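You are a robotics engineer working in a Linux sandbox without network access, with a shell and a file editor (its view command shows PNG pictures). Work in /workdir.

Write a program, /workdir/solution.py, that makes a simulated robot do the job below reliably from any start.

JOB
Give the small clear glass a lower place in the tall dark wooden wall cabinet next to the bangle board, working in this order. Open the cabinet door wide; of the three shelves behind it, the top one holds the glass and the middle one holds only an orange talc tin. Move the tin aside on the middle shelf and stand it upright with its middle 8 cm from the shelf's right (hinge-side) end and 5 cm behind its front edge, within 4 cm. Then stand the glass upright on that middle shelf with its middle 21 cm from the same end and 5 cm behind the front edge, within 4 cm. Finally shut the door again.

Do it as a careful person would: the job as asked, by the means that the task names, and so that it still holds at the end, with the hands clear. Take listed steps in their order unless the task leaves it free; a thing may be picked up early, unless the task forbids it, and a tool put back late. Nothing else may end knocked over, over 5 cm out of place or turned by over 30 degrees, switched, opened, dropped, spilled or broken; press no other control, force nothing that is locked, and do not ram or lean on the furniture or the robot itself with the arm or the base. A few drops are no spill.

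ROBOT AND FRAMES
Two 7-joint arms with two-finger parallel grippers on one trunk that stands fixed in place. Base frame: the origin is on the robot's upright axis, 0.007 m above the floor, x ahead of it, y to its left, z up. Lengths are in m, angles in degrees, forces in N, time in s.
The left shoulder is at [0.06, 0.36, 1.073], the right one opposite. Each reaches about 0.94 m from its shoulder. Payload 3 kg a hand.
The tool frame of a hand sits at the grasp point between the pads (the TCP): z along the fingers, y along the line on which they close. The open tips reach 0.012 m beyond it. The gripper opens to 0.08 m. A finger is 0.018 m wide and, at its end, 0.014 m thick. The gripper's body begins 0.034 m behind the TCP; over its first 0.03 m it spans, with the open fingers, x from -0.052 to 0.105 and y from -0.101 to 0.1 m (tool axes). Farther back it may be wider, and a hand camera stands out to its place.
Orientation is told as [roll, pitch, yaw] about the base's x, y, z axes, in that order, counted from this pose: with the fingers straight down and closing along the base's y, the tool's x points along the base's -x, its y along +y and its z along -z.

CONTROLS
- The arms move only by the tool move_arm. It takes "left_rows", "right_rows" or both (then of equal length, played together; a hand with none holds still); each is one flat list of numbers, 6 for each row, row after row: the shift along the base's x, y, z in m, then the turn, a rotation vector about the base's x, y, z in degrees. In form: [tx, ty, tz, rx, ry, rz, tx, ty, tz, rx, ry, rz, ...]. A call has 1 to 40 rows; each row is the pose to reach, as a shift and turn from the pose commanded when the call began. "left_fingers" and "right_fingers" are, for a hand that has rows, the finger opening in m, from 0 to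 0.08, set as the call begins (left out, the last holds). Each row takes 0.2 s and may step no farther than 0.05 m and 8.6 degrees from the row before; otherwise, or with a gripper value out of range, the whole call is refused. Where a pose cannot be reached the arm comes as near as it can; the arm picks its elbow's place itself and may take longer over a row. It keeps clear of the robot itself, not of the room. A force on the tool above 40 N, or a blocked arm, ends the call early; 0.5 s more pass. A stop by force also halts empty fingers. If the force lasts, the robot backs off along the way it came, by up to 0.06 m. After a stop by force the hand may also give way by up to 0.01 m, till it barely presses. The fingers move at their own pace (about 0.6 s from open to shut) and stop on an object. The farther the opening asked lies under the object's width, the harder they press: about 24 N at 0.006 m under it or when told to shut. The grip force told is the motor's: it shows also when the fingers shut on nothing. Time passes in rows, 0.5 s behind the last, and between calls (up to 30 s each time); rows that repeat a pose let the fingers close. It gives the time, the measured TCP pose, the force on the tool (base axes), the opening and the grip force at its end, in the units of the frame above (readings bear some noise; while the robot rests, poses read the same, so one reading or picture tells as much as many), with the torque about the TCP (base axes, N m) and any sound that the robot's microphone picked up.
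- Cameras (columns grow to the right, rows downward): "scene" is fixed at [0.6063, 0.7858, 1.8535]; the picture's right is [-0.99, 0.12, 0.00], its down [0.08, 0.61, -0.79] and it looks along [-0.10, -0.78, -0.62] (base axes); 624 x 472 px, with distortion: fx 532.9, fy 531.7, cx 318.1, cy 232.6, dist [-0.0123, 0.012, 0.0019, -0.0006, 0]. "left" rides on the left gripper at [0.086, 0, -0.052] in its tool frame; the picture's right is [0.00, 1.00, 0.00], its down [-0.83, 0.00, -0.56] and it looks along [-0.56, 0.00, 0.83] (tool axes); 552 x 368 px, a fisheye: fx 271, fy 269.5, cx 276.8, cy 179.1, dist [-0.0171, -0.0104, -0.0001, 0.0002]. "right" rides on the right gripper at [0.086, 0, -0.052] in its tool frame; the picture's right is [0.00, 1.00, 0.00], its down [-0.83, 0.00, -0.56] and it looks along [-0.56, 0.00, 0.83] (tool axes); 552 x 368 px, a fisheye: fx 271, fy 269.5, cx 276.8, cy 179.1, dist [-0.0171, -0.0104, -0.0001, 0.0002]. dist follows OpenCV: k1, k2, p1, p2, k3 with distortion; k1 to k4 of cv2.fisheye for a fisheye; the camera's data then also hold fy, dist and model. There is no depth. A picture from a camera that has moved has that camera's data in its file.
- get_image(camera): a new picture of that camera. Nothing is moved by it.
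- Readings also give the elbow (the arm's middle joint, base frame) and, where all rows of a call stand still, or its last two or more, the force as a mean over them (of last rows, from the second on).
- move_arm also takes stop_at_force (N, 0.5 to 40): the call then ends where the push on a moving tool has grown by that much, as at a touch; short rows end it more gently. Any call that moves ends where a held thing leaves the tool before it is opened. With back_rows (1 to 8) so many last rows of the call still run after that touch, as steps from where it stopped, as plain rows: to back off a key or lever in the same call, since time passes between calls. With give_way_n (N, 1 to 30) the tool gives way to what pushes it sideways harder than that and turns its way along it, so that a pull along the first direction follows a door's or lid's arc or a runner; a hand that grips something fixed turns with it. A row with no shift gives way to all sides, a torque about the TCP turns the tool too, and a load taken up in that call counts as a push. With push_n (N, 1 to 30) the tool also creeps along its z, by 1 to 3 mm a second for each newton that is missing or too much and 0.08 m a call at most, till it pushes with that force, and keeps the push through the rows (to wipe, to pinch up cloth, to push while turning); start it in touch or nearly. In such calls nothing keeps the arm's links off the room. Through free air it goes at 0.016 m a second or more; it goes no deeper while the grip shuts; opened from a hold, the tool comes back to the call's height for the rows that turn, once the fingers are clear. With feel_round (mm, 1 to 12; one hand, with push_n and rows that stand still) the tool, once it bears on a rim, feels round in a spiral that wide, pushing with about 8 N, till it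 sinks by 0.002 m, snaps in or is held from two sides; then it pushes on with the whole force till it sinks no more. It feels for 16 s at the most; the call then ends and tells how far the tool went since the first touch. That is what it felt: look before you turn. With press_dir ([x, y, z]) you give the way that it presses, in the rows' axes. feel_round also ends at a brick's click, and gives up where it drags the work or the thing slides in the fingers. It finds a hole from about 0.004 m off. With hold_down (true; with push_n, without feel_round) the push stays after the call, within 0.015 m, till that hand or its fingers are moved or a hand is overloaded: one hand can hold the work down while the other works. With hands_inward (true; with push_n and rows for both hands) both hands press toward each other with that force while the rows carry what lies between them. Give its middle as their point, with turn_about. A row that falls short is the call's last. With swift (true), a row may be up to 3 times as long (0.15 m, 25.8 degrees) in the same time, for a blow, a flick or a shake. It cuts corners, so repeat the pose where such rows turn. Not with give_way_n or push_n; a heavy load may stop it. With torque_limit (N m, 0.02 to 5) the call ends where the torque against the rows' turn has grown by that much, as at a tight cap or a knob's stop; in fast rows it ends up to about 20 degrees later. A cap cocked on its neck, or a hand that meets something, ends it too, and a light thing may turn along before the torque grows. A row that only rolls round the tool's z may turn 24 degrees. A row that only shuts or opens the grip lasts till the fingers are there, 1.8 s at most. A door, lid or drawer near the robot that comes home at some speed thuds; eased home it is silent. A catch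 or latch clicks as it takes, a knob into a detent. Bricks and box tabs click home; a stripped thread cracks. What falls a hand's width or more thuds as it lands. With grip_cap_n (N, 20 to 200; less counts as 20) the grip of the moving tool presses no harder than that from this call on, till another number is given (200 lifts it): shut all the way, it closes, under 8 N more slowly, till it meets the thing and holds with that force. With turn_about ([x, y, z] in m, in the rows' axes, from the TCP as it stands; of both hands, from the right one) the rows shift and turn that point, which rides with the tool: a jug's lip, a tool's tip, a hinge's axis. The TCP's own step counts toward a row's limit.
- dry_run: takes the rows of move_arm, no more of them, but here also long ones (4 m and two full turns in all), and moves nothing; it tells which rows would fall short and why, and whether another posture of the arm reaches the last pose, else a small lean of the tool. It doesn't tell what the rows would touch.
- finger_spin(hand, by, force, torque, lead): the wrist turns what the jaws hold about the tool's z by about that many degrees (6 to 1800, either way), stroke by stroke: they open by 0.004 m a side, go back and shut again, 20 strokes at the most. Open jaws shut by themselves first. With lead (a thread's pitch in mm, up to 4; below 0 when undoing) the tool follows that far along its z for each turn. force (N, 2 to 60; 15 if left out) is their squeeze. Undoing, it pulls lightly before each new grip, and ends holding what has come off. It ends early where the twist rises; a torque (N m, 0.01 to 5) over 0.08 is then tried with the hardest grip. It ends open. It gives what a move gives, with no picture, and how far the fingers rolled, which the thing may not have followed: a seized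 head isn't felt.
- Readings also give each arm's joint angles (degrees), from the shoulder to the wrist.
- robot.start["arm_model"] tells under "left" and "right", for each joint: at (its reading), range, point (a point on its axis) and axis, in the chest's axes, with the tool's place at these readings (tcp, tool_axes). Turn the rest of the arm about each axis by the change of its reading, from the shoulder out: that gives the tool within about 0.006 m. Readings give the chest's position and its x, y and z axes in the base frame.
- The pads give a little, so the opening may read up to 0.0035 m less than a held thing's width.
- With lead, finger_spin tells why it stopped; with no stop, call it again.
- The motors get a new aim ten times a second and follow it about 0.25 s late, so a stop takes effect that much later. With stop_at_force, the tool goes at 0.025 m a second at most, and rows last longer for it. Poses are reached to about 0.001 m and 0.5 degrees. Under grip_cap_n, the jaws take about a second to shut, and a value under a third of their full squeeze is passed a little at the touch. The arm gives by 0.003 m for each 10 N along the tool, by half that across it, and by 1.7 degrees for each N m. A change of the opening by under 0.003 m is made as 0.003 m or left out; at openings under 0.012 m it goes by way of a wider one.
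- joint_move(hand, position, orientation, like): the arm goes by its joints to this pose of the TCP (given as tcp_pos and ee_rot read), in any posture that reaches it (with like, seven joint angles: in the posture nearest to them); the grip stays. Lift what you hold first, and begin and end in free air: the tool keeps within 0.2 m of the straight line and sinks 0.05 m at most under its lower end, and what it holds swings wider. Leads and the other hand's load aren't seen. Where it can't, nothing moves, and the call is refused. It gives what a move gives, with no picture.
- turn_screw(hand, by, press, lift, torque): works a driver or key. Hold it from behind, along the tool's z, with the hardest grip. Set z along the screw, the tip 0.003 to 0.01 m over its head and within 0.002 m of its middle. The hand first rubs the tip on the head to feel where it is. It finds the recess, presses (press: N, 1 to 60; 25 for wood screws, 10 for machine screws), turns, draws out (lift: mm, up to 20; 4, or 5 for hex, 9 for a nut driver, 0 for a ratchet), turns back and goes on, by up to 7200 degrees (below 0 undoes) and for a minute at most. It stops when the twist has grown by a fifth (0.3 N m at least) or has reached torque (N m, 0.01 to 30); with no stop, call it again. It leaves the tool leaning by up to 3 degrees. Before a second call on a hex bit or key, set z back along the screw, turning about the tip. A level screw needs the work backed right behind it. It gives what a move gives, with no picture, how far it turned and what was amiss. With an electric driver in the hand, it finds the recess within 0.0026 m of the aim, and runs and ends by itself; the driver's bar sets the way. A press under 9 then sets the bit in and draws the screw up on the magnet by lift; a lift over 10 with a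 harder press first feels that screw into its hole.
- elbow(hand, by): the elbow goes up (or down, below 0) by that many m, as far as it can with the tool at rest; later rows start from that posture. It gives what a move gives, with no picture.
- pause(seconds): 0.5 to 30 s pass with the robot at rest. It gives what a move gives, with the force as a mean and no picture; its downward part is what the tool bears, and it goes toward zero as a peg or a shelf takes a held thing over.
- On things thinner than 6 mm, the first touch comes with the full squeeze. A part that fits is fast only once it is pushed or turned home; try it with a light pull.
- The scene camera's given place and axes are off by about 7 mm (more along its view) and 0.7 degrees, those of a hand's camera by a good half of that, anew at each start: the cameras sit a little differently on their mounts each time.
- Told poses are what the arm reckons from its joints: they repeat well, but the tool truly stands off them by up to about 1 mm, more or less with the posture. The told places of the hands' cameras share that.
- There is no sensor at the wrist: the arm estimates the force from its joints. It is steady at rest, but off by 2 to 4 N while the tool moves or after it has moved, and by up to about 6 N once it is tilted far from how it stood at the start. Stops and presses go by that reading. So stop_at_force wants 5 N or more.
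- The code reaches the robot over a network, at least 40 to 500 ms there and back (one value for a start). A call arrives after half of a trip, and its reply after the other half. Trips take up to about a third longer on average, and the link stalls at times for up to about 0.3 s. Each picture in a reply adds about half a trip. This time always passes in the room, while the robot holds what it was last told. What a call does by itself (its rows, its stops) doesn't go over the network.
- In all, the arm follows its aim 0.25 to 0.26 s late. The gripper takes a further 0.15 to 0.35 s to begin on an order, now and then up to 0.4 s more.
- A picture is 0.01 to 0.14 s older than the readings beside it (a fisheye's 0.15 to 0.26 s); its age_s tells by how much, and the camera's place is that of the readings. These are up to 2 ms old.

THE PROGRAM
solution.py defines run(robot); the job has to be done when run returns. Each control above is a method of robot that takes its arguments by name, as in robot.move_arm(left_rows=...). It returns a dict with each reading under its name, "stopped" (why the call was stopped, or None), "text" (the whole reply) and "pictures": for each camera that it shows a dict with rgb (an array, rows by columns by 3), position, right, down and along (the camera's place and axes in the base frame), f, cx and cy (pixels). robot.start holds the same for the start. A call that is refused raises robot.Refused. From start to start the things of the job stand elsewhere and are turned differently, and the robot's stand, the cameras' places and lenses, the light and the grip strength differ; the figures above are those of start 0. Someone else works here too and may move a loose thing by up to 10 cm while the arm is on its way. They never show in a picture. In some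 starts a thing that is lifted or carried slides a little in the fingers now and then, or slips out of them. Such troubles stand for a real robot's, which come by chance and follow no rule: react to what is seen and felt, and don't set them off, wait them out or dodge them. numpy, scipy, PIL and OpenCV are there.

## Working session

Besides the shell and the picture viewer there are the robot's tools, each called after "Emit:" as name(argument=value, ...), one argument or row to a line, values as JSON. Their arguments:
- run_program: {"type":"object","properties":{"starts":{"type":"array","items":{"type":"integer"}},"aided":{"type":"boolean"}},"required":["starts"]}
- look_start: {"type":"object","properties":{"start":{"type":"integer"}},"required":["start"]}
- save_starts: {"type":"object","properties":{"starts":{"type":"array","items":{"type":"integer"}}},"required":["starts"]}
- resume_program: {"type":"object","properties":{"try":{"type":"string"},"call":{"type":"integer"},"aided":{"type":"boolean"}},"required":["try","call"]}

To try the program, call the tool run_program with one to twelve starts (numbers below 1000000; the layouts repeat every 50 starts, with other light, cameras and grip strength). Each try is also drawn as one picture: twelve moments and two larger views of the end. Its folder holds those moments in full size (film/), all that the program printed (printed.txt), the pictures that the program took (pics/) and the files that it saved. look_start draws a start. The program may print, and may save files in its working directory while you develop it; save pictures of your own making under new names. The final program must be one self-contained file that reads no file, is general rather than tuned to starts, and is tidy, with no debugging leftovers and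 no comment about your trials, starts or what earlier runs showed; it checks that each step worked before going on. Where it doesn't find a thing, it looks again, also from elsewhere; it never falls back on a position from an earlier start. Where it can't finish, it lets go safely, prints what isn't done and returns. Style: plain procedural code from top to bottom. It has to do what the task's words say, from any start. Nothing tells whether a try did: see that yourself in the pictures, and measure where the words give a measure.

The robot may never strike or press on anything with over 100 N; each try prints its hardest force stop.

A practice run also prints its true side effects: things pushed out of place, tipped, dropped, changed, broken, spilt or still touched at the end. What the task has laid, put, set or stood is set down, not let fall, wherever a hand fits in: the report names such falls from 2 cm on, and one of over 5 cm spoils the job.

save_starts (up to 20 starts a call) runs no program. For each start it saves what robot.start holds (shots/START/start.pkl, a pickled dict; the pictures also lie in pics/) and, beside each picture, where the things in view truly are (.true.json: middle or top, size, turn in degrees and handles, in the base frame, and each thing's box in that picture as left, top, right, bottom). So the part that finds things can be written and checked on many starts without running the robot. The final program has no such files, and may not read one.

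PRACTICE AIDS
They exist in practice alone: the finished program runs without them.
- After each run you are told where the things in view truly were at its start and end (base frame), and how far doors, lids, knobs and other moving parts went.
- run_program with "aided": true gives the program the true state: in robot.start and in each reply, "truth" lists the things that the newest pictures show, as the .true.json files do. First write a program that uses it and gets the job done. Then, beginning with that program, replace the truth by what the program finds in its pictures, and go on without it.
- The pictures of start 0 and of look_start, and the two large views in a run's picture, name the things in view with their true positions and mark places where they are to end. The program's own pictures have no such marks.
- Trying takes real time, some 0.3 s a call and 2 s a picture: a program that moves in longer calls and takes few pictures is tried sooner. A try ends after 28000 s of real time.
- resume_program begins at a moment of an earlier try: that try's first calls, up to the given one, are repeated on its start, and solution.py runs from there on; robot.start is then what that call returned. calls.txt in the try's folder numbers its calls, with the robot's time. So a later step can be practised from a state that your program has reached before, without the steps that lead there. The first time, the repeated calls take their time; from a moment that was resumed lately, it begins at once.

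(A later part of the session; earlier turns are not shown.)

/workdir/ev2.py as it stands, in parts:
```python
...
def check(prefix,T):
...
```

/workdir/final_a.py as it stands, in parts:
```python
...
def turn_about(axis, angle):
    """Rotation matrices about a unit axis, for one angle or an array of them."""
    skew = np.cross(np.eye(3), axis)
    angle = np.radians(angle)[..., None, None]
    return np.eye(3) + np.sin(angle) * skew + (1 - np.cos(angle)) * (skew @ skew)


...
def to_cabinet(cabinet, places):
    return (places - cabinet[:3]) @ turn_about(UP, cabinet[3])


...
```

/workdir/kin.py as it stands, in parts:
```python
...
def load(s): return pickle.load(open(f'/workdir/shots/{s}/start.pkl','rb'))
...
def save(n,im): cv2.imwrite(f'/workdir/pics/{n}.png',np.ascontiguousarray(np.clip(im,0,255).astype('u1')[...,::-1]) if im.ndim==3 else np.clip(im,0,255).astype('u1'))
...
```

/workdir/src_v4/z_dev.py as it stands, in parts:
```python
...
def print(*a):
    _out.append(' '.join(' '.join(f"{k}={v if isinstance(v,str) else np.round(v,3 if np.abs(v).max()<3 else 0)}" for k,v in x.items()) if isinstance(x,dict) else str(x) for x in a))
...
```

```bash
cd /workdir && show(){ grep -E "^ +($2) " runs/$1/dev.txt | sed -e "s/('c tin', \[[^]]*1\.7[0-9]*\], 0)//g" -e 's/\[ *-\?[0-9]\+ \+-\?[0-9]\+ [-0-9 ]*\]//' | cut -c1-210; echo; }; show 027_start7 "14[0-9]|15[0-4]"; show 034_start38 "17[6-9]|18[0-9]|19[0-2]"; show 020_start13 "14[5-9]|15[0-9]"
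```

```text
   140 move l 203.3 [0.7604, 0.1092, 1.043]  F [1.0, -0.3, 1.3] w 0.0801 0.0 [95.3] 
   142 picture 17 [('c tin', [0.764, 0.109, 1.011], 0), ('glass', [0.753, 0.03, 1.349], 0)]
   143 move l 207.6 [0.7603, 0.1093, 1.0431]  F [1.1, -0.6, 1.2] w 0.04 26.3 [95.3] 
   144 move l 209.2 [0.7605, 0.1101, 1.0613]  F [1.6, -0.8, 0.5] w 0.04 26.7 [95.3] 
   146 picture 18 [('c tin', [0.764, 0.11, 1.03], 0), ('glass', [0.753, 0.03, 1.349], 0)]
   147 move l 214.0 [0.7713, -0.0191, 1.0617]  F [0.7, 1.0, 0.1] w 0.0385 27.0 [95.3] 
   149 picture 19 [('c tin', [0.775, -0.021, 1.013], 3), ('glass', [0.753, 0.03, 1.349], 0)]
   150 move l 216.9 [0.7713, -0.0188, 1.0617]  F [1.3, 1.1, 0.4] w 0.0385 26.7 [95.3] ["stopped in row 4 (left hand): the force on the tool changed by as much as was asked; the commanded pose now lies on the ro
   151 move l 218.3 [0.7715, -0.0187, 1.0617]  F [1.0, 1.5, -0.3] w 0.0385 26.7 [95.3] ["stopped in row 4 (left hand): the force on the tool changed by as much as was asked; the commanded pose now lies on the r
   152 move l 220.2 [0.7715, -0.0187, 1.0616]  F [1.4, 1.4, -0.4] w 0.0801 0.1 [95.3] 
   154 picture 20 [('c tin', [0.774, -0.018, 1.011], 0), ('glass', [0.753, 0.03, 1.349], 0)]

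   176 move l 252.9 [0.7475, -0.0366, 1.3709]  F [0.5, 2.5, -0.1] w 0.0799 0.1 [95.2] 
   178 picture 27 [('c tin', [0.769, -0.089, 1.021], 0), ('glass', [0.75, -0.037, 1.358], 0)]
   179 move l 256.5 [0.7473, -0.0367, 1.3709]  F [1.1, 2.7, -0.1] w 0.0541 28.3 [95.2] 
   180 move l 258.1 [0.7473, -0.0368, 1.3897]  F [1.6, 1.8, -0.9] w 0.0541 28.6 [95.2] 
   182 picture 28 [('c tin', [0.769, -0.089, 1.021], 0), ('glass', [0.75, -0.037, 1.377], 0)]
   183 move l 262.9 [0.6129, -0.033, 1.3889]  F [2.6, 1.9, -2.4] w 0.0538 27.9 [95.2] 
   185 picture 29 [('c tin', [0.769, -0.089, 1.021], 0), ('glass', [0.615, -0.033, 1.376], 0)]
   186 move l 270.7 [0.6232, 0.0789, 1.0375]  F [2.1, 2.6, -1.6] w 0.0538 28.1 [95.2] 
   188 picture 30 [('c tin', [0.769, -0.089, 1.021], 0), ('glass', [0.626, 0.079, 1.024], 0)]
   189 move l 275.1 [0.7785, 0.0404, 1.019]  F [1.7, 1.4, -0.7] w 0.0538 27.6 [95.2] 
   191 picture 31 [('c tin', [0.769, -0.089, 1.021], 0), ('glass', [0.78, 0.041, 1.009], 3)]
   192 move l 279.4 [0.7781, 0.0406, 0.9997]  F [1.9, 1.5, 0.3] w 0.0538 27.3 [95.2] ["stopped in row 12 (left hand): the force on the tool changed by as much as was asked; the commanded pose now lies on the ro

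   145 move l 202.4 [0.7733, -0.0311, 1.047]  F [2.1, 0.4, -0.1] w 0.08 0.1 [95.3] 
   147 picture 17 [('c tin', [0.776, -0.032, 1.008], 0), ('glass', [0.756, -0.111, 1.345], 0)]
   148 move l 205.8 [0.7733, -0.031, 1.0472]  F [2.4, 0.0, 0.2] w 0.037 31.1 [95.3] 
   149 move l 207.1 [0.7727, -0.0307, 1.059]  F [2.7, -0.8, -0.2] w 0.037 30.7 [95.3] 
   151 picture 18 [('c tin', [0.775, -0.032, 1.019], 0), ('glass', [0.756, -0.111, 1.345], 0)]
   152 move l 211.1 [0.7662, -0.1591, 1.0604]  F [2.2, 0.6, 4.6] w 0.038 31.3 [95.3] 
   154 picture 19 [('c tin', [0.768, -0.155, 1.009], 5), ('glass', [0.756, -0.111, 1.345], 0)]
   155 move l 213.8 [0.766, -0.1591, 1.0603]  F [2.9, -0.4, 2.4] w 0.038 31.1 [95.3] ["stopped in row 5 (left hand): the force on the tool changed by as much as was asked; the commanded pose now lies on the row
   156 move l 215.4 [0.7658, -0.1593, 1.0602]  F [2.7, 0.0, 2.2] w 0.0378 31.0 [95.3] ["stopped in row 5 (left hand): the force on the tool changed by as much as was asked; the commanded pose now lies on the ro
   157 move l 217.2 [0.7662, -0.1597, 1.0598]  F [2.6, -1.0, 2.2] w 0.0799 0.1 [95.3] 
   159 picture 20 [('c tin', [0.769, -0.15, 1.008], 0), ('glass', [0.756, -0.111, 1.345], 0)]
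```

```bash
cd /workdir && cmp solution.py final_a.py && echo same
```

```text
same
```

Emit:
run_program(
  starts=[40,41,42,43,44,45,46,47,48,49],
)

```text
start 40: the program ran to its end; ended at 430 s after 235 calls; force stops 0; side effects: none; picture: runs/053_start40/film.png
truly, at the start (base frame, m): dark cabinet door middle [0.626, 0.114, 1.114], turned to 10.6 degrees (shut 0.0, open 110.0); talc tin middle [0.722, 0.121, 1.014], turned -86.0 degrees; blending glass middle [0.717, 0.04, 1.352], turned -86.0 degrees; bangle middle [0.877, -0.24, 1.277], turned -86.0 degrees; bangle middle [0.86, -0.521, 1.277], turned -86.0 degrees; bangle middle [0.895, -0.519, 1.277], turned -86.0 degrees; earring card middle [0.885, -0.239, 1.129], turned -86.0 degrees; earring card middle [0.903, -0.519, 1.129], turned -86.0 degrees; glass cleaner trigger middle [0.84, -0.553, 1.032], turned to -0.0 degrees (shut 0.0, open 20.0); turntable switch middle [0.576, -0.33, 0.878], slid to -0.0 (shut 0.0, open 0.002); turntable plate middle [0.684, -0.322, 0.891], turned to -0.0 degrees (shut 0.0, open 360.0); earring card middle [0.621, 0.455, 1.514], turned -86.0 degrees; body spray can middle [0.704, 0.221, 1.406], turned -88.0 degrees; bangle middle [0.904, -0.659, 1.277], turned -86.0 degrees
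truly, at the end (base frame, m): dark cabinet door middle [0.666, 0.118, 1.114], turned to -0.0 degrees (shut 0.0, open 110.0); earring card middle [0.621, 0.455, 1.514], turned -86.0 degrees; soap box middle [0.715, 0.181, 1.719], turned -84.0 degrees; necklace card middle [0.621, 0.455, 1.244], turned -86.0 degrees; talc tin middle [0.73, 0.103, 1.776], turned -86.0 degrees; talc tin middle [0.735, 0.038, 1.776], turned -85.0 degrees; talc tin middle [0.734, -0.025, 1.776], turned -86.0 degrees
truly, parts that move: dark cabinet door turns from 0 (shut) to 110 (open) degrees: 10.6 at the start, -0 to 95.5 on the way, -0 at the end; glass cleaner trigger turns from 0 (shut) to 20 (open) degrees: -0 at the start, -0 to -0 on the way, -0 at the end; turntable switch slides from 0 (shut) to 2 (open) mm: -0 at the start, -0 to -0 on the way, -0 at the end; turntable plate turns from 0 (shut) to 360 (open) degrees: -0 at the start, -0 to -0 on the way, -0 at the end
Done: the tin and the glass stand on the middle shelf, and the door is shut.

start 41: the program ran to its end; ended at 337 s after 229 calls; force stops 0; side effects: none; picture: runs/053_start41/film.png
truly, at the start (base frame, m): dark cabinet door middle [0.685, 0.071, 1.112], turned to 0.0 degrees (shut 0.0, open 110.0)
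truly, at the end (base frame, m): dark cabinet door middle [0.685, 0.071, 1.112], turned to 0.0 degrees (shut 0.0, open 110.0); earring card middle [0.688, 0.411, 1.513], turned -94.0 degrees; necklace card middle [0.688, 0.411, 1.243], turned -94.0 degrees
truly, parts that move: dark cabinet door turns from 0 (shut) to 110 (open) degrees: 0 at the start, 0 to 95.4 on the way, 0 at the end; turntable switch slides from 0 (shut) to 2 (open) mm: -0 at the start, -0 to -0 on the way, -0 at the end; turntable plate turns from 0 (shut) to 360 (open) degrees: -0 at the start, -0 to -0 on the way, -0 at the end
Done: the tin and the glass stand on the middle shelf, and the door is shut.

start 42: the program ran to its end; ended at 535 s after 282 calls; force stops 0; side effects: none; picture: runs/053_start42/film.png
truly, at the start (base frame, m): dark cabinet door middle [0.731, 0.06, 1.119], turned to 0.0 degrees (shut 0.0, open 110.0); bangle middle [0.886, -0.325, 1.282], turned -95.0 degrees; bangle middle [0.851, -0.322, 1.452], turned -95.0 degrees; bangle middle [0.874, -0.465, 1.452], turned -95.0 degrees; earring card middle [0.894, -0.326, 1.134], turned -95.0 degrees; bangle middle [0.862, -0.604, 1.282], turned -95.0 degrees; bangle middle [0.827, -0.601, 1.452], turned -95.0 degrees; bangle middle [0.862, -0.604, 1.452], turned -95.0 degrees; turntable switch middle [0.575, -0.369, 0.883], slid to -0.0 (shut 0.0, open 0.002); earring card middle [0.87, -0.605, 1.134], turned -95.0 degrees; turntable plate middle [0.683, -0.378, 0.897], turned to -0.0 degrees (shut 0.0, open 360.0); glass cleaner trigger middle [0.802, -0.629, 1.037], turned to -0.0 degrees (shut 0.0, open 20.0); display turntable middle [0.663, -0.376, 0.874], turned -95.0 degrees
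truly, at the end (base frame, m): dark cabinet door middle [0.731, 0.06, 1.119], turned to -0.0 degrees (shut 0.0, open 110.0); earring card middle [0.737, 0.4, 1.519], turned -95.0 degrees; soap box middle [0.789, 0.115, 1.724], turned -93.0 degrees; soap box middle [0.799, 0.212, 1.739], turned 177.0 degrees; soap box middle [0.835, 0.111, 1.724], turned -97.0 degrees; necklace card middle [0.737, 0.4, 1.249], turned -95.0 degrees; talc tin middle [0.792, 0.036, 1.782], turned -95.0 degrees; talc tin middle [0.788, -0.029, 1.782], turned -94.0 degrees; talc tin middle [0.85, 0.031, 1.782], turned -99.0 degrees; talc tin middle [0.777, -0.092, 1.782], turned -94.0 degrees
truly, parts that move: dark cabinet door turns from 0 (shut) to 110 (open) degrees: 0 at the start, 0 to 95.1 on the way, -0 at the end; turntable switch slides from 0 (shut) to 2 (open) mm: -0 at the start, -0 to -0 on the way, -0 at the end; turntable plate turns from 0 (shut) to 360 (open) degrees: -0 at the start, -0 to -0 on the way, -0 at the end; glass cleaner trigger turns from 0 (shut) to 20 (open) degrees: -0 at the start, -0 to -0 on the way, -0 at the end
Done: the tin and the glass stand on the middle shelf, and the door is shut.

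start 43: the program ran to its end; ended at 344 s after 222 calls; force stops 0; side effects: none; picture: runs/053_start43/film.png
truly, at the start (base frame, m): dark cabinet door middle [0.624, 0.078, 1.121], turned to 8.5 degrees (shut 0.0, open 110.0); bangle middle [0.807, -0.311, 1.284], turned -96.0 degrees; bangle middle [0.772, -0.308, 1.454], turned -96.0 degrees; bangle middle [0.793, -0.451, 1.454], turned -96.0 degrees; bangle middle [0.807, -0.311, 1.454], turned -96.0 degrees; bangle middle [0.745, -0.587, 1.284], turned -96.0 degrees; earring card middle [0.815, -0.312, 1.136], turned -96.0 degrees; bangle middle [0.78, -0.59, 1.284], turned -96.0 degrees; earring card middle [0.788, -0.591, 1.136], turned -96.0 degrees; glass cleaner trigger middle [0.72, -0.614, 1.039], turned to -0.0 degrees (shut 0.0, open 20.0); turntable plate middle [0.603, -0.362, 0.898], turned to -0.0 degrees (shut 0.0, open 360.0); bangle middle [0.766, -0.729, 1.284], turned -96.0 degrees; turntable switch middle [0.496, -0.352, 0.884], slid to -0.0 (shut 0.0, open 0.002); display turntable middle [0.583, -0.36, 0.875], turned -96.0 degrees
truly, at the end (base frame, m): dark cabinet door middle [0.656, 0.075, 1.121], turned to 0.0 degrees (shut 0.0, open 110.0); earring card middle [0.666, 0.416, 1.521], turned -96.0 degrees; soap box middle [0.715, 0.13, 1.726], turned -93.0 degrees; soap box middle [0.726, 0.226, 1.741], turned 177.0 degrees; soap box middle [0.761, 0.125, 1.726], turned -97.0 degrees; necklace card middle [0.666, 0.416, 1.251], turned -96.0 degrees; talc tin middle [0.717, 0.051, 1.783], turned -96.0 degrees; talc tin middle [0.712, -0.014, 1.783], turned -95.0 degrees; talc tin middle [0.775, 0.045, 1.783], turned -100.0 degrees; talc tin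 middle [0.701, -0.077, 1.783], turned -95.0 degrees
truly, parts that move: dark cabinet door turns from 0 (shut) to 110 (open) degrees: 8.5 at the start, 0 to 95.4 on the way, 0 at the end; glass cleaner trigger turns from 0 (shut) to 20 (open) degrees: -0 at the start, -0 to -0 on the way, -0 at the end; turntable plate turns from 0 (shut) to 360 (open) degrees: -0 at the start, -0 to -0 on the way, -0 at the end; turntable switch slides from 0 (shut) to 2 (open) mm: -0 at the start, -0 to -0 on the way, -0 at the end
Done: the tin and the glass stand on the middle shelf, and the door is shut.

start 44: the program ran to its end; ended at 429 s after 233 calls; force stops 0; side effects: none; picture: runs/053_start44/film.png
truly, at the start (base frame, m): dark cabinet door middle [0.724, 0.032, 1.107], turned to 14.1 degrees (shut 0.0, open 110.0); talc tin middle [0.832, 0.031, 1.007], turned -92.0 degrees; dark cabinet middle shelf top [0.892, 0.029, 0.944], turned -92.0 degrees; blending glass middle [0.819, -0.048, 1.344], turned -92.0 degrees
truly, at the end (base frame, m): dark cabinet door middle [0.777, 0.033, 1.107], turned to 0.0 degrees (shut 0.0, open 110.0); earring card middle [0.765, 0.373, 1.507], turned -92.0 degrees; soap box middle [0.833, 0.091, 1.712], turned -90.0 degrees; soap box middle [0.838, 0.189, 1.712], turned -89.0 degrees; necklace card middle [0.765, 0.373, 1.237], turned -92.0 degrees; talc tin middle [0.84, 0.013, 1.769], turned -92.0 degrees; talc tin middle [0.839, -0.052, 1.769], turned -91.0 degrees; talc tin middle [0.898, 0.011, 1.769], turned -96.0 degrees
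truly, parts that move: dark cabinet door turns from 0 (shut) to 110 (open) degrees: 14.1 at the start, -0 to 95.3 on the way, 0 at the end; turntable switch slides from 0 (shut) to 2 (open) mm: -0 at the start, -0 to -0 on the way, -0 at the end; turntable plate turns from 0 (shut) to 360 (open) degrees: -0 at the start, -0 to -0 on the way, -0 at the end
Done: the tin and the glass stand on the middle shelf, and the door is shut.

start 45: the program ran to its end; ended at 357 s after 219 calls; force stops 0; side effects: none; picture: runs/053_start45/film.png
truly, at the start (base frame, m): dark cabinet door middle [0.693, 0.043, 1.119], turned to 12.7 degrees (shut 0.0, open 110.0); talc tin middle [0.795, 0.041, 1.019], turned -92.0 degrees; blending glass middle [0.782, -0.039, 1.356], turned -92.0 degrees; bangle middle [0.915, -0.334, 1.282], turned -92.0 degrees; bangle middle [0.87, -0.613, 1.282], turned -92.0 degrees; earring card middle [0.923, -0.334, 1.134], turned -92.0 degrees; bangle middle [0.905, -0.614, 1.282], turned -92.0 degrees; turntable switch middle [0.606, -0.393, 0.882], slid to -0.0 (shut 0.0, open 0.002); turntable plate middle [0.714, -0.397, 0.896], turned to -0.0 degrees (shut 0.0, open 360.0)
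truly, at the end (base frame, m): dark cabinet door middle [0.741, 0.043, 1.119], turned to -0.0 degrees (shut 0.0, open 110.0); earring card middle [0.731, 0.383, 1.519], turned -92.0 degrees; necklace card middle [0.731, 0.383, 1.249], turned -92.0 degrees; talc tin middle [0.802, -0.043, 1.781], turned -91.0 degrees; talc tin middle [0.795, -0.106, 1.781], turned -91.0 degrees
truly, parts that move: dark cabinet door turns from 0 (shut) to 110 (open) degrees: 12.7 at the start, -0 to 95.3 on the way, -0 at the end; turntable switch slides from 0 (shut) to 2 (open) mm: -0 at the start, -0 to -0 on the way, -0 at the end; turntable plate turns from 0 (shut) to 360 (open) degrees: -0 at the start, -0 to -0 on the way, -0 at the end; glass cleaner trigger turns from 0 (shut) to 20 (open) degrees: -0 at the start, -0 to -0 on the way, -0 at the end; bangle cupboard first drawer slides from 0 (shut) to 250 (open) mm: 0 at the start, 0 to 0 on the way, 0 at the end
Done: the tin and the glass stand on the middle shelf, and the door is shut.

start 46: the program ran to its end; ended at 442 s after 228 calls; force stops 0; side effects: none; picture: runs/053_start46/film.png
truly, at the start (base frame, m): dark cabinet door middle [0.64, -0.049, 1.103], turned to 21.0 degrees (shut 0.0, open 110.0); talc tin middle [0.776, -0.054, 1.003], turned -96.0 degrees; blending glass middle [0.758, -0.132, 1.341], turned -96.0 degrees
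truly, at the end (base frame, m): dark cabinet door middle [0.72, -0.048, 1.103], turned to -0.0 degrees (shut 0.0, open 110.0); earring card middle [0.731, 0.292, 1.503], turned -96.0 degrees; necklace card middle [0.731, 0.292, 1.233], turned -96.0 degrees; talc tin middle [0.781, -0.073, 1.765], turned -96.0 degrees; talc tin middle [0.775, -0.137, 1.765], turned -95.0 degrees; talc tin middle [0.839, -0.078, 1.765], turned -100.0 degrees; talc tin middle [0.763, -0.2, 1.765], turned -95.0 degrees
truly, parts that move: dark cabinet door turns from 0 (shut) to 110 (open) degrees: 21 at the start, 0 to 95.3 on the way, -0 at the end; turntable switch slides from 0 (shut) to 2 (open) mm: -0 at the start, -0 to -0 on the way, -0 at the end; turntable plate turns from 0 (shut) to 360 (open) degrees: -0 at the start, -0 to -0 on the way, -0 at the end
Done: the tin and the glass stand on the middle shelf, and the door is shut.

start 47: the program ran to its end; ended at 387 s after 236 calls; force stops 0; side effects: none; picture: runs/053_start47/film.png
truly, at the start (base frame, m): dark cabinet door middle [0.697, 0.219, 1.111], turned to 0.0 degrees (shut 0.0, open 110.0); bangle middle [0.911, -0.414, 1.274], turned -85.0 degrees; bangle middle [0.911, -0.414, 1.444], turned -85.0 degrees; bangle middle [0.945, -0.41, 1.274], turned -85.0 degrees; bangle middle [0.932, -0.271, 1.444], turned -85.0 degrees; bangle middle [0.945, -0.41, 1.444], turned -85.0 degrees; bangle middle [0.919, -0.132, 1.274], turned -85.0 degrees; earring card middle [0.953, -0.41, 1.126], turned -85.0 degrees; glass cleaner trigger middle [0.891, -0.446, 1.029], turned to -0.0 degrees (shut 0.0, open 20.0); bangle middle [0.959, -0.55, 1.274], turned -85.0 degrees
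truly, at the end (base frame, m): dark cabinet door middle [0.697, 0.219, 1.111], turned to -0.0 degrees (shut 0.0, open 110.0); earring card middle [0.642, 0.555, 1.511], turned -85.0 degrees; necklace card middle [0.642, 0.555, 1.241], turned -85.0 degrees; talc tin middle [0.762, 0.207, 1.774], turned -85.0 degrees; talc tin middle [0.769, 0.142, 1.774], turned -84.0 degrees; talc tin middle [0.77, 0.078, 1.774], turned -84.0 degrees
truly, parts that move: dark cabinet door turns from 0 (shut) to 110 (open) degrees: 0 at the start, 0 to 94.6 on the way, -0 at the end; glass cleaner trigger turns from 0 (shut) to 20 (open) degrees: -0 at the start, -0 to -0 on the way, -0 at the end; turntable switch slides from 0 (shut) to 2 (open) mm: -0 at the start, -0 to -0 on the way, -0 at the end; turntable plate turns from 0 (shut) to 360 (open) degrees: -0 at the start, -0 to -0 on the way, -0 at the end
Done: the tin and the glass stand on the middle shelf, and the door is shut.

start 48: the program ran to its end; ended at 407 s after 230 calls; force stops 0; side effects: none; picture: runs/053_start48/film.png
truly, at the start (base frame, m): dark cabinet door middle [0.725, 0.122, 1.118], turned to 6.7 degrees (shut 0.0, open 110.0); bangle middle [0.881, -0.534, 1.281], turned -92.0 degrees; bangle middle [0.891, -0.254, 1.451], turned -92.0 degrees; bangle middle [0.926, -0.255, 1.281], turned -92.0 degrees; bangle middle [0.921, -0.395, 1.451], turned -92.0 degrees; bangle middle [0.881, -0.534, 1.451], turned -92.0 degrees; bangle middle [0.916, -0.535, 1.281], turned -92.0 degrees; bangle middle [0.926, -0.255, 1.451], turned -92.0 degrees; earring card middle [0.934, -0.256, 1.134], turned -92.0 degrees; turntable switch middle [0.617, -0.315, 0.882], slid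 to -0.0 (shut 0.0, open 0.002); earring card middle [0.924, -0.535, 1.134], turned -92.0 degrees; turntable plate middle [0.725, -0.319, 0.896], turned to -0.0 degrees (shut 0.0, open 360.0); glass cleaner trigger middle [0.858, -0.563, 1.036], turned to -0.0 degrees (shut 0.0, open 20.0)
truly, at the end (base frame, m): dark cabinet door middle [0.751, 0.121, 1.118], turned to -0.0 degrees (shut 0.0, open 110.0); earring card middle [0.74, 0.461, 1.519], turned -92.0 degrees; soap box middle [0.807, 0.179, 1.724], turned -90.0 degrees; soap box middle [0.812, 0.276, 1.724], turned -89.0 degrees; soap box middle [0.852, 0.178, 1.711], turned -94.0 degrees; necklace card middle [0.74, 0.461, 1.249], turned -92.0 degrees; talc tin middle [0.814, 0.1, 1.781], turned -92.0 degrees; talc tin middle [0.812, 0.035, 1.781], turned -91.0 degrees; talc tin middle [0.872, 0.098, 1.781], turned -96.0 degrees; talc tin middle [0.805, -0.028, 1.781], turned -91.0 degrees
truly, parts that move: dark cabinet door turns from 0 (shut) to 110 (open) degrees: 6.7 at the start, 0 to 95.1 on the way, -0 at the end; turntable switch slides from 0 (shut) to 2 (open) mm: -0 at the start, -0 to -0 on the way, -0 at the end; turntable plate turns from 0 (shut) to 360 (open) degrees: -0 at the start, -0 to -0 on the way, -0 at the end; glass cleaner trigger turns from 0 (shut) to 20 (open) degrees: -0 at the start, -0 to -0 on the way, -0 at the end
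Done: the tin and the glass stand on the middle shelf, and the door is shut.

start 49: the program ran to its end; ended at 433 s after 283 calls; force stops 0; side effects: none; picture: runs/053_start49/film.png
truly, at the start (base frame, m): dark cabinet door middle [0.783, 0.055, 1.106], turned to 0.0 degrees (shut 0.0, open 110.0)
truly, at the end (base frame, m): dark cabinet door middle [0.783, 0.055, 1.106], turned to 0.0 degrees (shut 0.0, open 110.0); earring card middle [0.772, 0.395, 1.506], turned -92.0 degrees; soap box middle [0.839, 0.112, 1.711], turned -90.0 degrees; soap box middle [0.844, 0.21, 1.711], turned -89.0 degrees; soap box middle [0.884, 0.111, 1.711], turned -94.0 degrees; necklace card middle [0.772, 0.395, 1.236], turned -92.0 degrees; talc tin middle [0.846, 0.033, 1.768], turned -92.0 degrees; talc tin middle [0.844, -0.031, 1.768], turned -91.0 degrees; talc tin middle [0.904, 0.031, 1.768], turned -96.0 degrees
truly, parts that move: dark cabinet door turns from 0 (shut) to 110 (open) degrees: 0 at the start, 0 to 94.9 on the way, 0 at the end; turntable switch slides from 0 (shut) to 2 (open) mm: -0 at the start, -0 to -0 on the way, -0 at the end; turntable plate turns from 0 (shut) to 360 (open) degrees: -0 at the start, -0 to -0 on the way, -0 at the end; glass cleaner trigger turns from 0 (shut) to 20 (open) degrees: -0 at the start, -0 to -0 on the way, -0 at the end
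Done: the tin and the glass stand on the middle shelf, and the door is shut.
```

```bash
cd /workdir && md5sum solution.py final_a.py && cat ev2.py && python -c "from ev2 import check; check('053',{40:([0.666,0.118,1.114],-86),41:([0.685,0.071,1.112],-94),42:([0.731,0.06,1.119],-95),43:([0.656,0.075,1.121],-96),44:([0.777,0.033,1.107],-92),45:([0.741,0.043,1.119],-92),46:([0.72,-0.048,1.103],-96),47:([0.697,0.219,1.111],-85),48:([0.751,0.121,1.118],-92),49:([0.783,0.055,1.106],-92)})"
```

```text
df391037e1ab9b3e1523eb39d10a8166  solution.py
df391037e1ab9b3e1523eb39d10a8166  final_a.py
# overlays the true goal circles on the last picture of the middle shelf and measures against the true cabinet pose
import sys,glob,json,numpy as np,cv2
from PIL import Image
import final_a as S
def proj(P,X):
    x,y,z=((X-P['position'])@S.camera_axes(P)).T; a=np.hypot(x,y); t=np.arctan2(a,z); b=t*np.polyval([*P['dist'][::-1],1],t*t)
    return np.c_[P['cx']+P['f']*b*x/a,P['cy']+P['fy']*b*y/a]
def check(prefix,T):
    tiles=[]
    for s,(mid,yaw) in T.items():
        run=glob.glob(f'runs/{prefix}_start{s}')[0]; yaw+=90; c=np.r_[np.array(mid)-S.turn_about(S.UP,float(yaw))@[.014,.2195,1.112],yaw]
        for f in sorted(glob.glob(run+'/pics/*_left.json'))[::-1]:
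            P=json.load(open(f)); P={k:np.array(v) if isinstance(v,list) else v for k,v in P.items()}
            e=S.to_cabinet(c,P['position'])
            if e[2]<1.33 and e[0]>-.26: break
        P.update(rgb=np.array(Image.open(f[:-4]+'png').convert('RGB')),opening=.08); P.setdefault('f',P.get('fx'))
        job=dict(cabinet=c,mount=np.zeros(6),standing={}); im=cv2.resize(P['rgb'],None,fx=2,fy=2,interpolation=cv2.INTER_CUBIC); out=[]
        for th in (S.TIN,S.GLASS):
            foot=S.find_thing(job,P,th,.95); out.append(None if foot is None else round(1e3*np.linalg.norm(foot-th['goal'])))
            a=np.linspace(0,6.29,40); cv2.polylines(im,[(2*proj(P,S.to_base(c,th['goal']+.04*S.points(np.cos(a),np.sin(a),0)))).astype(np.int32)],True,(0,255,0),1)
        u,v=(2*proj(P,S.to_base(c,np.array([[.08,.16,.99]])))[0]).astype(int); t=cv2.getRectSubPix(im,(480,360),(float(u),float(v))); t=cv2.resize(t,(320,240),interpolation=cv2.INTER_AREA)
        cv2.putText(t,str(s),(5,20),0,.7,(255,255,0),2); tiles.append(t); print(s,f[-13:],'tin, glass off by mm:',out)
    while len(tiles)%4: tiles.append(0*tiles[0])
    Image.fromarray(np.vstack([np.hstack(tiles[i:i+4]) for i in range(0,len(tiles),4)])).save('m.png')
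40 223_left.json tin, glass off by mm: [6, 5]
41 215_left.json tin, glass off by mm: [8, 5]
42 273_left.json tin, glass off by mm: [4, 2]
43 206_left.json tin, glass off by mm: [3, 2]
44 220_left.json tin, glass off by mm: [6, 4]
45 206_left.json tin, glass off by mm: [3, 3]
46 213_left.json tin, glass off by mm: [6, 9]
47 218_left.json tin, glass off by mm: [5, 4]
48 211_left.json tin, glass off by mm: [4, 3]
49 268_left.json tin, glass off by mm: [4, 4]
```

```bash
cd /workdir && for s in 40 41 42 43 44 45 46 47 48 49; do echo "== $s"; cat runs/053_start$s/printed.txt; done; ls runs/053_start42 runs/053_start42/pics; wc -l solution.py
```

```text
== 40
Done: the tin and the glass stand on the middle shelf, and the door is shut.
== 41
Done: the tin and the glass stand on the middle shelf, and the door is shut.
== 42
Done: the tin and the glass stand on the middle shelf, and the door is shut.
== 43
Done: the tin and the glass stand on the middle shelf, and the door is shut.
== 44
Done: the tin and the glass stand on the middle shelf, and the door is shut.
== 45
Done: the tin and the glass stand on the middle shelf, and the door is shut.
== 46
Done: the tin and the glass stand on the middle shelf, and the door is shut.
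== 47
Done: the tin and the glass stand on the middle shelf, and the door is shut.
== 48
Done: the tin and the glass stand on the middle shelf, and the door is shut.
== 49
Done: the tin and the glass stand on the middle shelf, and the door is shut.
runs/053_start42:
calls.txt
film
film.png
pics
printed.txt
solution.py

runs/053_start42/pics:
000_left.json
000_left.png
000_right.json
000_right.png
000_scene.json
000_scene.png
005_left.json
005_left.png
007_right.json
007_right.png
021_left.json
021_left.png
037_left.json
037_left.png
043_left.json
043_left.png
052_left.json
052_left.png
057_left.json
057_left.png
064_left.json
064_left.png
074_left.json
074_left.png
083_left.json
083_left.png
128_left.json
128_left.png
135_left.json
135_left.png
141_left.json
141_left.png
146_left.json
146_left.png
153_left.json
153_left.png
156_left.json
156_left.png
160_left.json
160_left.png
177_left.json
177_left.png
183_left.json
183_left.png
189_left.json
189_left.png
192_left.json
192_left.png
198_left.json
198_left.png
204_left.json
204_left.png
212_left.json
212_left.png
233_left.json
233_left.png
242_left.json
242_left.png
249_left.json
249_left.png
252_left.json
252_left.png
255_left.json
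255_left.png
270_left.json
270_left.png
273_left.json
273_left.png
322_left.json
322_left.png
326_left.json
326_left.png
1094 solution.py
```

View /workdir/m.png

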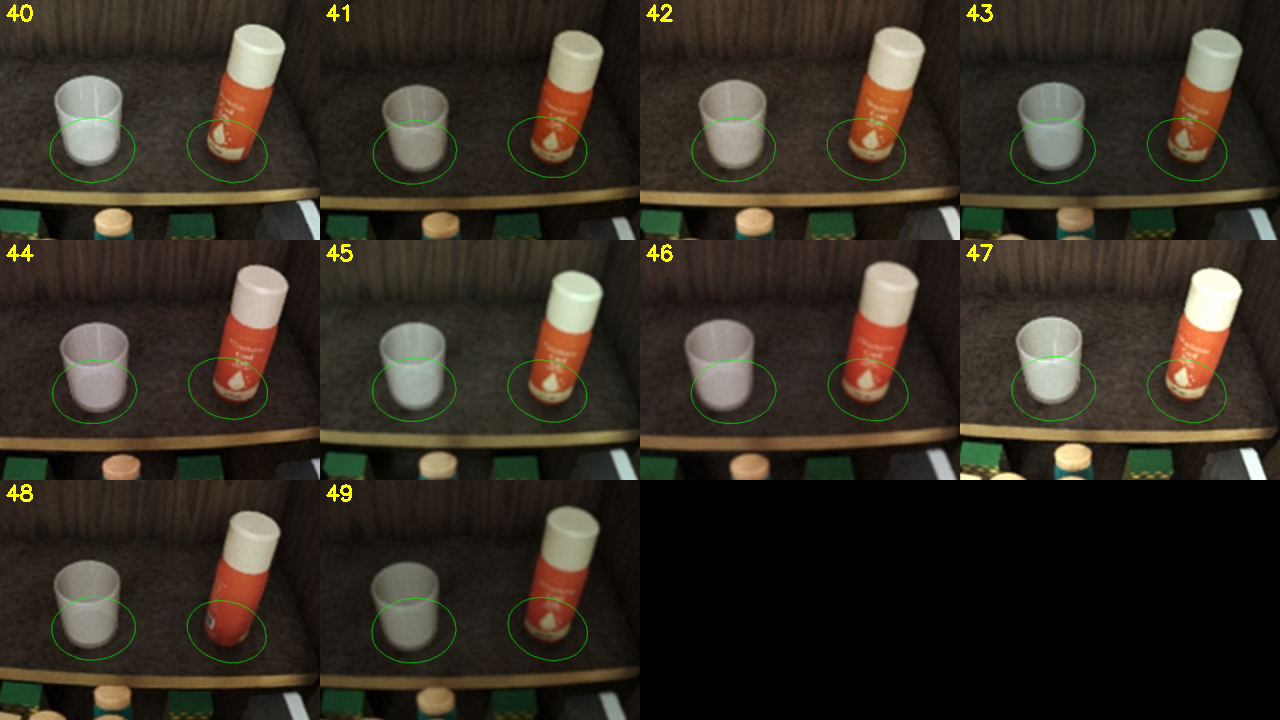

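View /workdir/runs/053_start42/film.png

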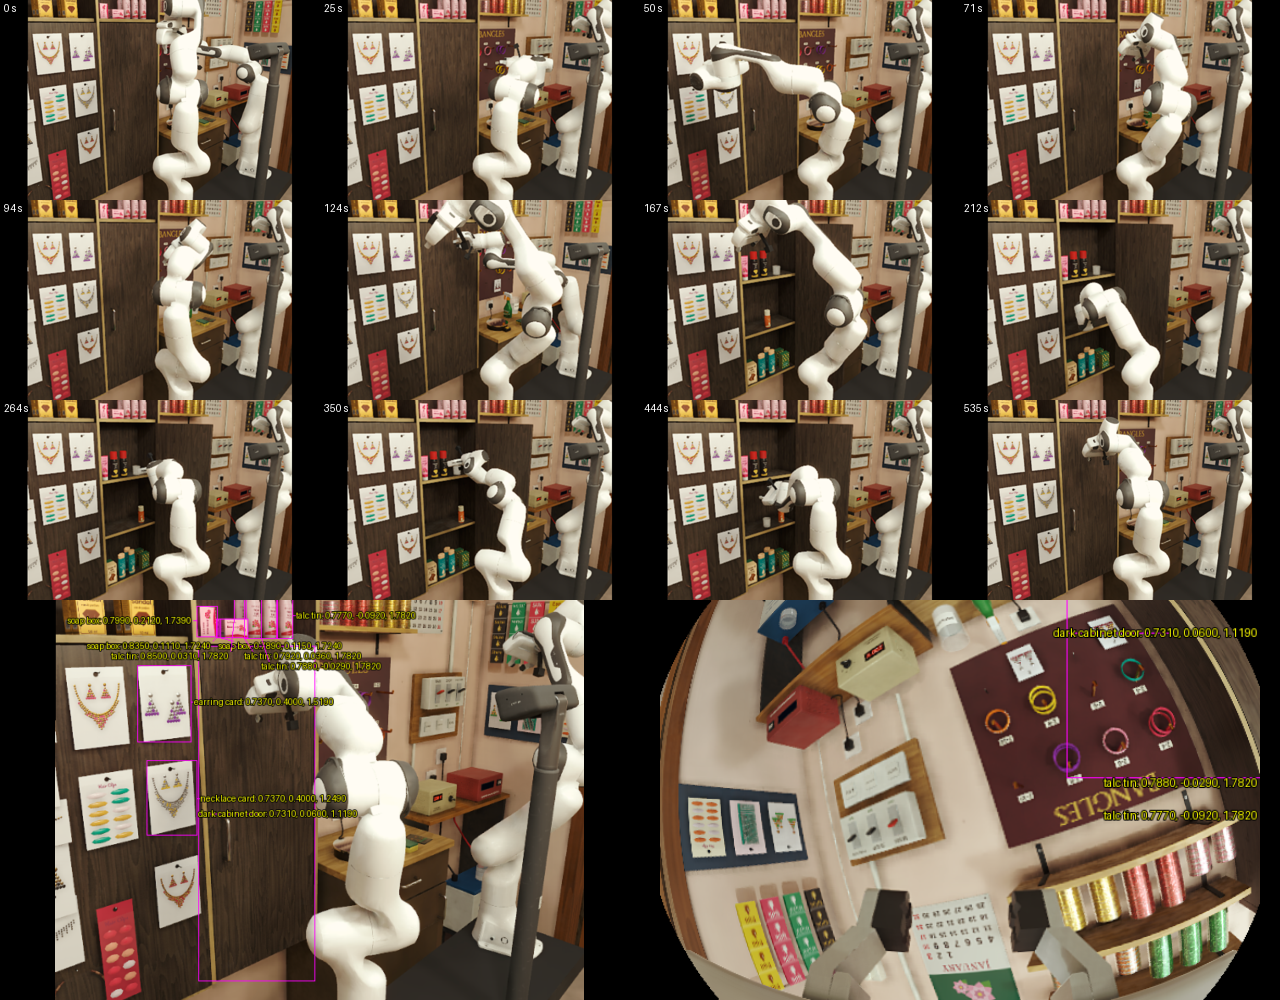

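View /workdir/runs/053_start49/film.png

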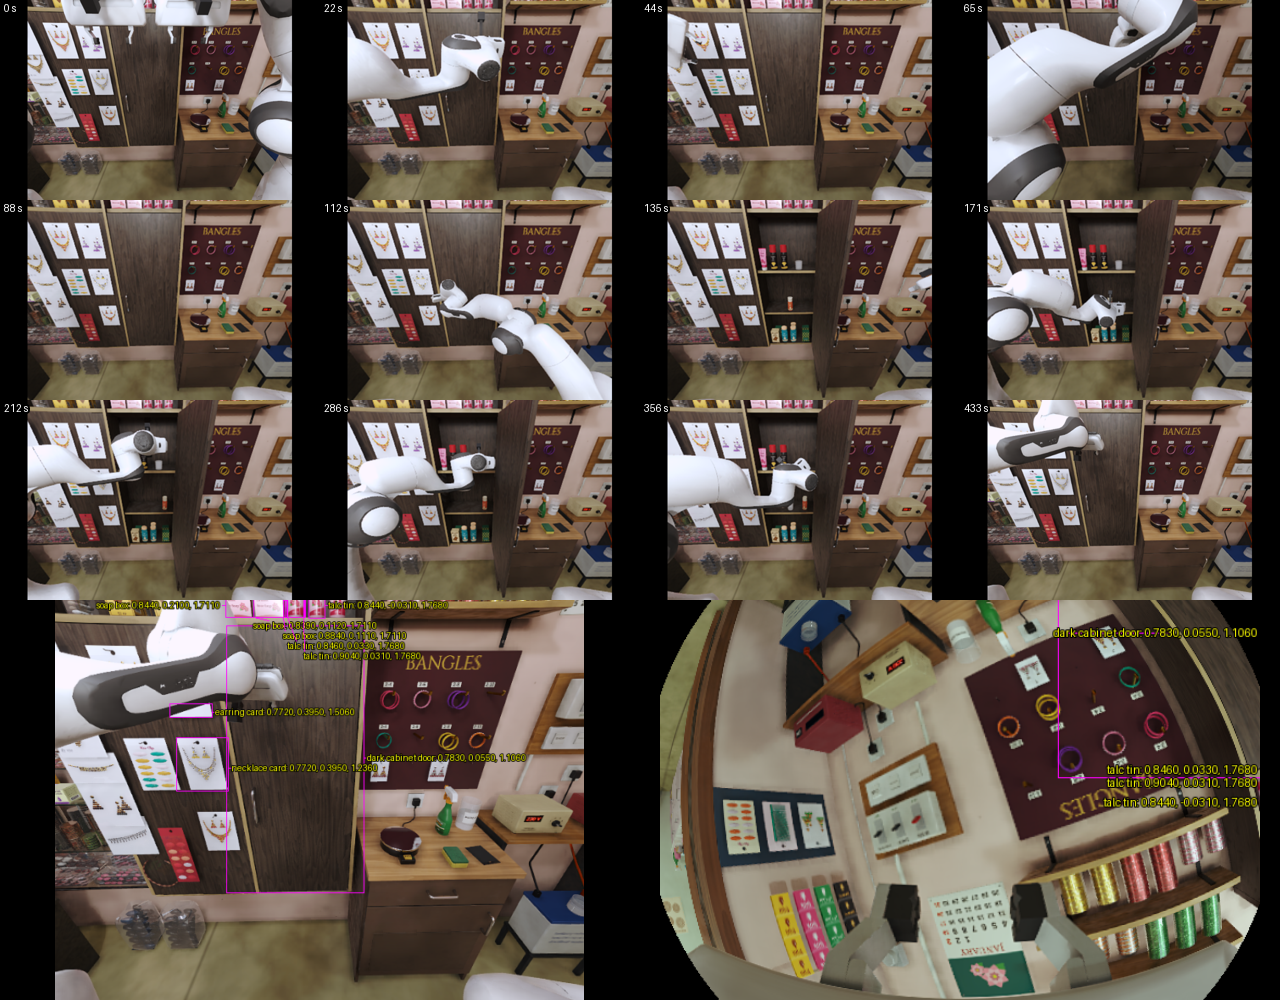

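```bash
cd /workdir && cat > ev3.py <<'E'
import glob,json,numpy as np,cv2
from PIL import Image
import final_a as S
T={42:([0.731,0.06,1.119],-95),49:([0.783,0.055,1.106],-92)}
for s,(mid,yaw) in T.items():
    yaw+=90; c=np.r_[np.array(mid)-S.turn_about(S.UP,float(yaw))@[.014,.2195,1.112],yaw]
    tiles=[]
    for f in sorted(glob.glob(f'runs/053_start{s}/pics/*_left.json')):
        n=int(f.split('/')[-1][:3])
        if n<115 or n>290: continue
        P=json.load(open(f)); e=S.to_cabinet(c,np.array(P['position']))
        im=cv2.resize(np.array(Image.open(f[:-4]+'png').convert('RGB')),(368,245),interpolation=cv2.INTER_AREA)
        cv2.putText(im,f'{s}:{n}',(5,20),0,.6,(255,255,0),2); tiles.append(im); print(s,n,e.round(3))
    while len(tiles)%5: tiles.append(0*tiles[0])
    Image.fromarray(np.vstack([np.hstack(tiles[i:i+5]) for i in range(0,len(tiles),5)])).save(f'seq{s}.png')
E
python ev3.py
```

```text
42 128 [-0.302  0.35   1.4  ]
42 135 [-0.302  0.192  1.443]
42 141 [-0.278  0.281  1.242]
42 146 [-0.14   0.194  1.209]
42 153 [-0.029  0.255  1.151]
42 156 [0.003 0.243 1.151]
42 160 [0.028 0.234 1.15 ]
42 177 [-0.14   0.186  1.215]
42 183 [-0.141  0.184  1.574]
42 189 [-0.079  0.147  1.458]
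42 192 [-0.042  0.144  1.458]
42 198 [-0.137  0.186  1.213]
42 204 [-0.143  0.184  1.578]
42 212 [-0.065  0.143  1.495]
42 233 [-0.138  0.189  1.21 ]
42 242 [-0.14   0.187  1.58 ]
42 249 [-0.076  0.142  1.458]
42 252 [-0.041  0.14   1.457]
42 255 [-0.014  0.138  1.457]
42 270 [-0.137  0.194  1.206]
42 273 [-0.141  0.192  1.212]
49 132 [-0.297  0.35   1.411]
49 139 [-0.301  0.205  1.448]
49 145 [-0.282  0.281  1.265]
49 151 [-0.136  0.192  1.21 ]
49 159 [-0.028  0.266  1.15 ]
49 163 [0.004 0.25  1.15 ]
49 166 [0.027 0.239 1.15 ]
49 182 [-0.141  0.191  1.213]
49 187 [-0.145  0.189  1.577]
49 192 [-0.075  0.147  1.458]
49 196 [-0.04   0.145  1.458]
49 201 [-0.136  0.188  1.212]
49 205 [-0.139  0.186  1.581]
49 213 [-0.073  0.151  1.481]
49 232 [-0.143  0.184  1.212]
49 237 [-0.139  0.188  1.578]
49 243 [-0.078  0.147  1.459]
49 246 [-0.043  0.144  1.459]
49 249 [-0.016  0.142  1.458]
49 265 [-0.141  0.187  1.208]
49 268 [-0.135  0.188  1.213]
```

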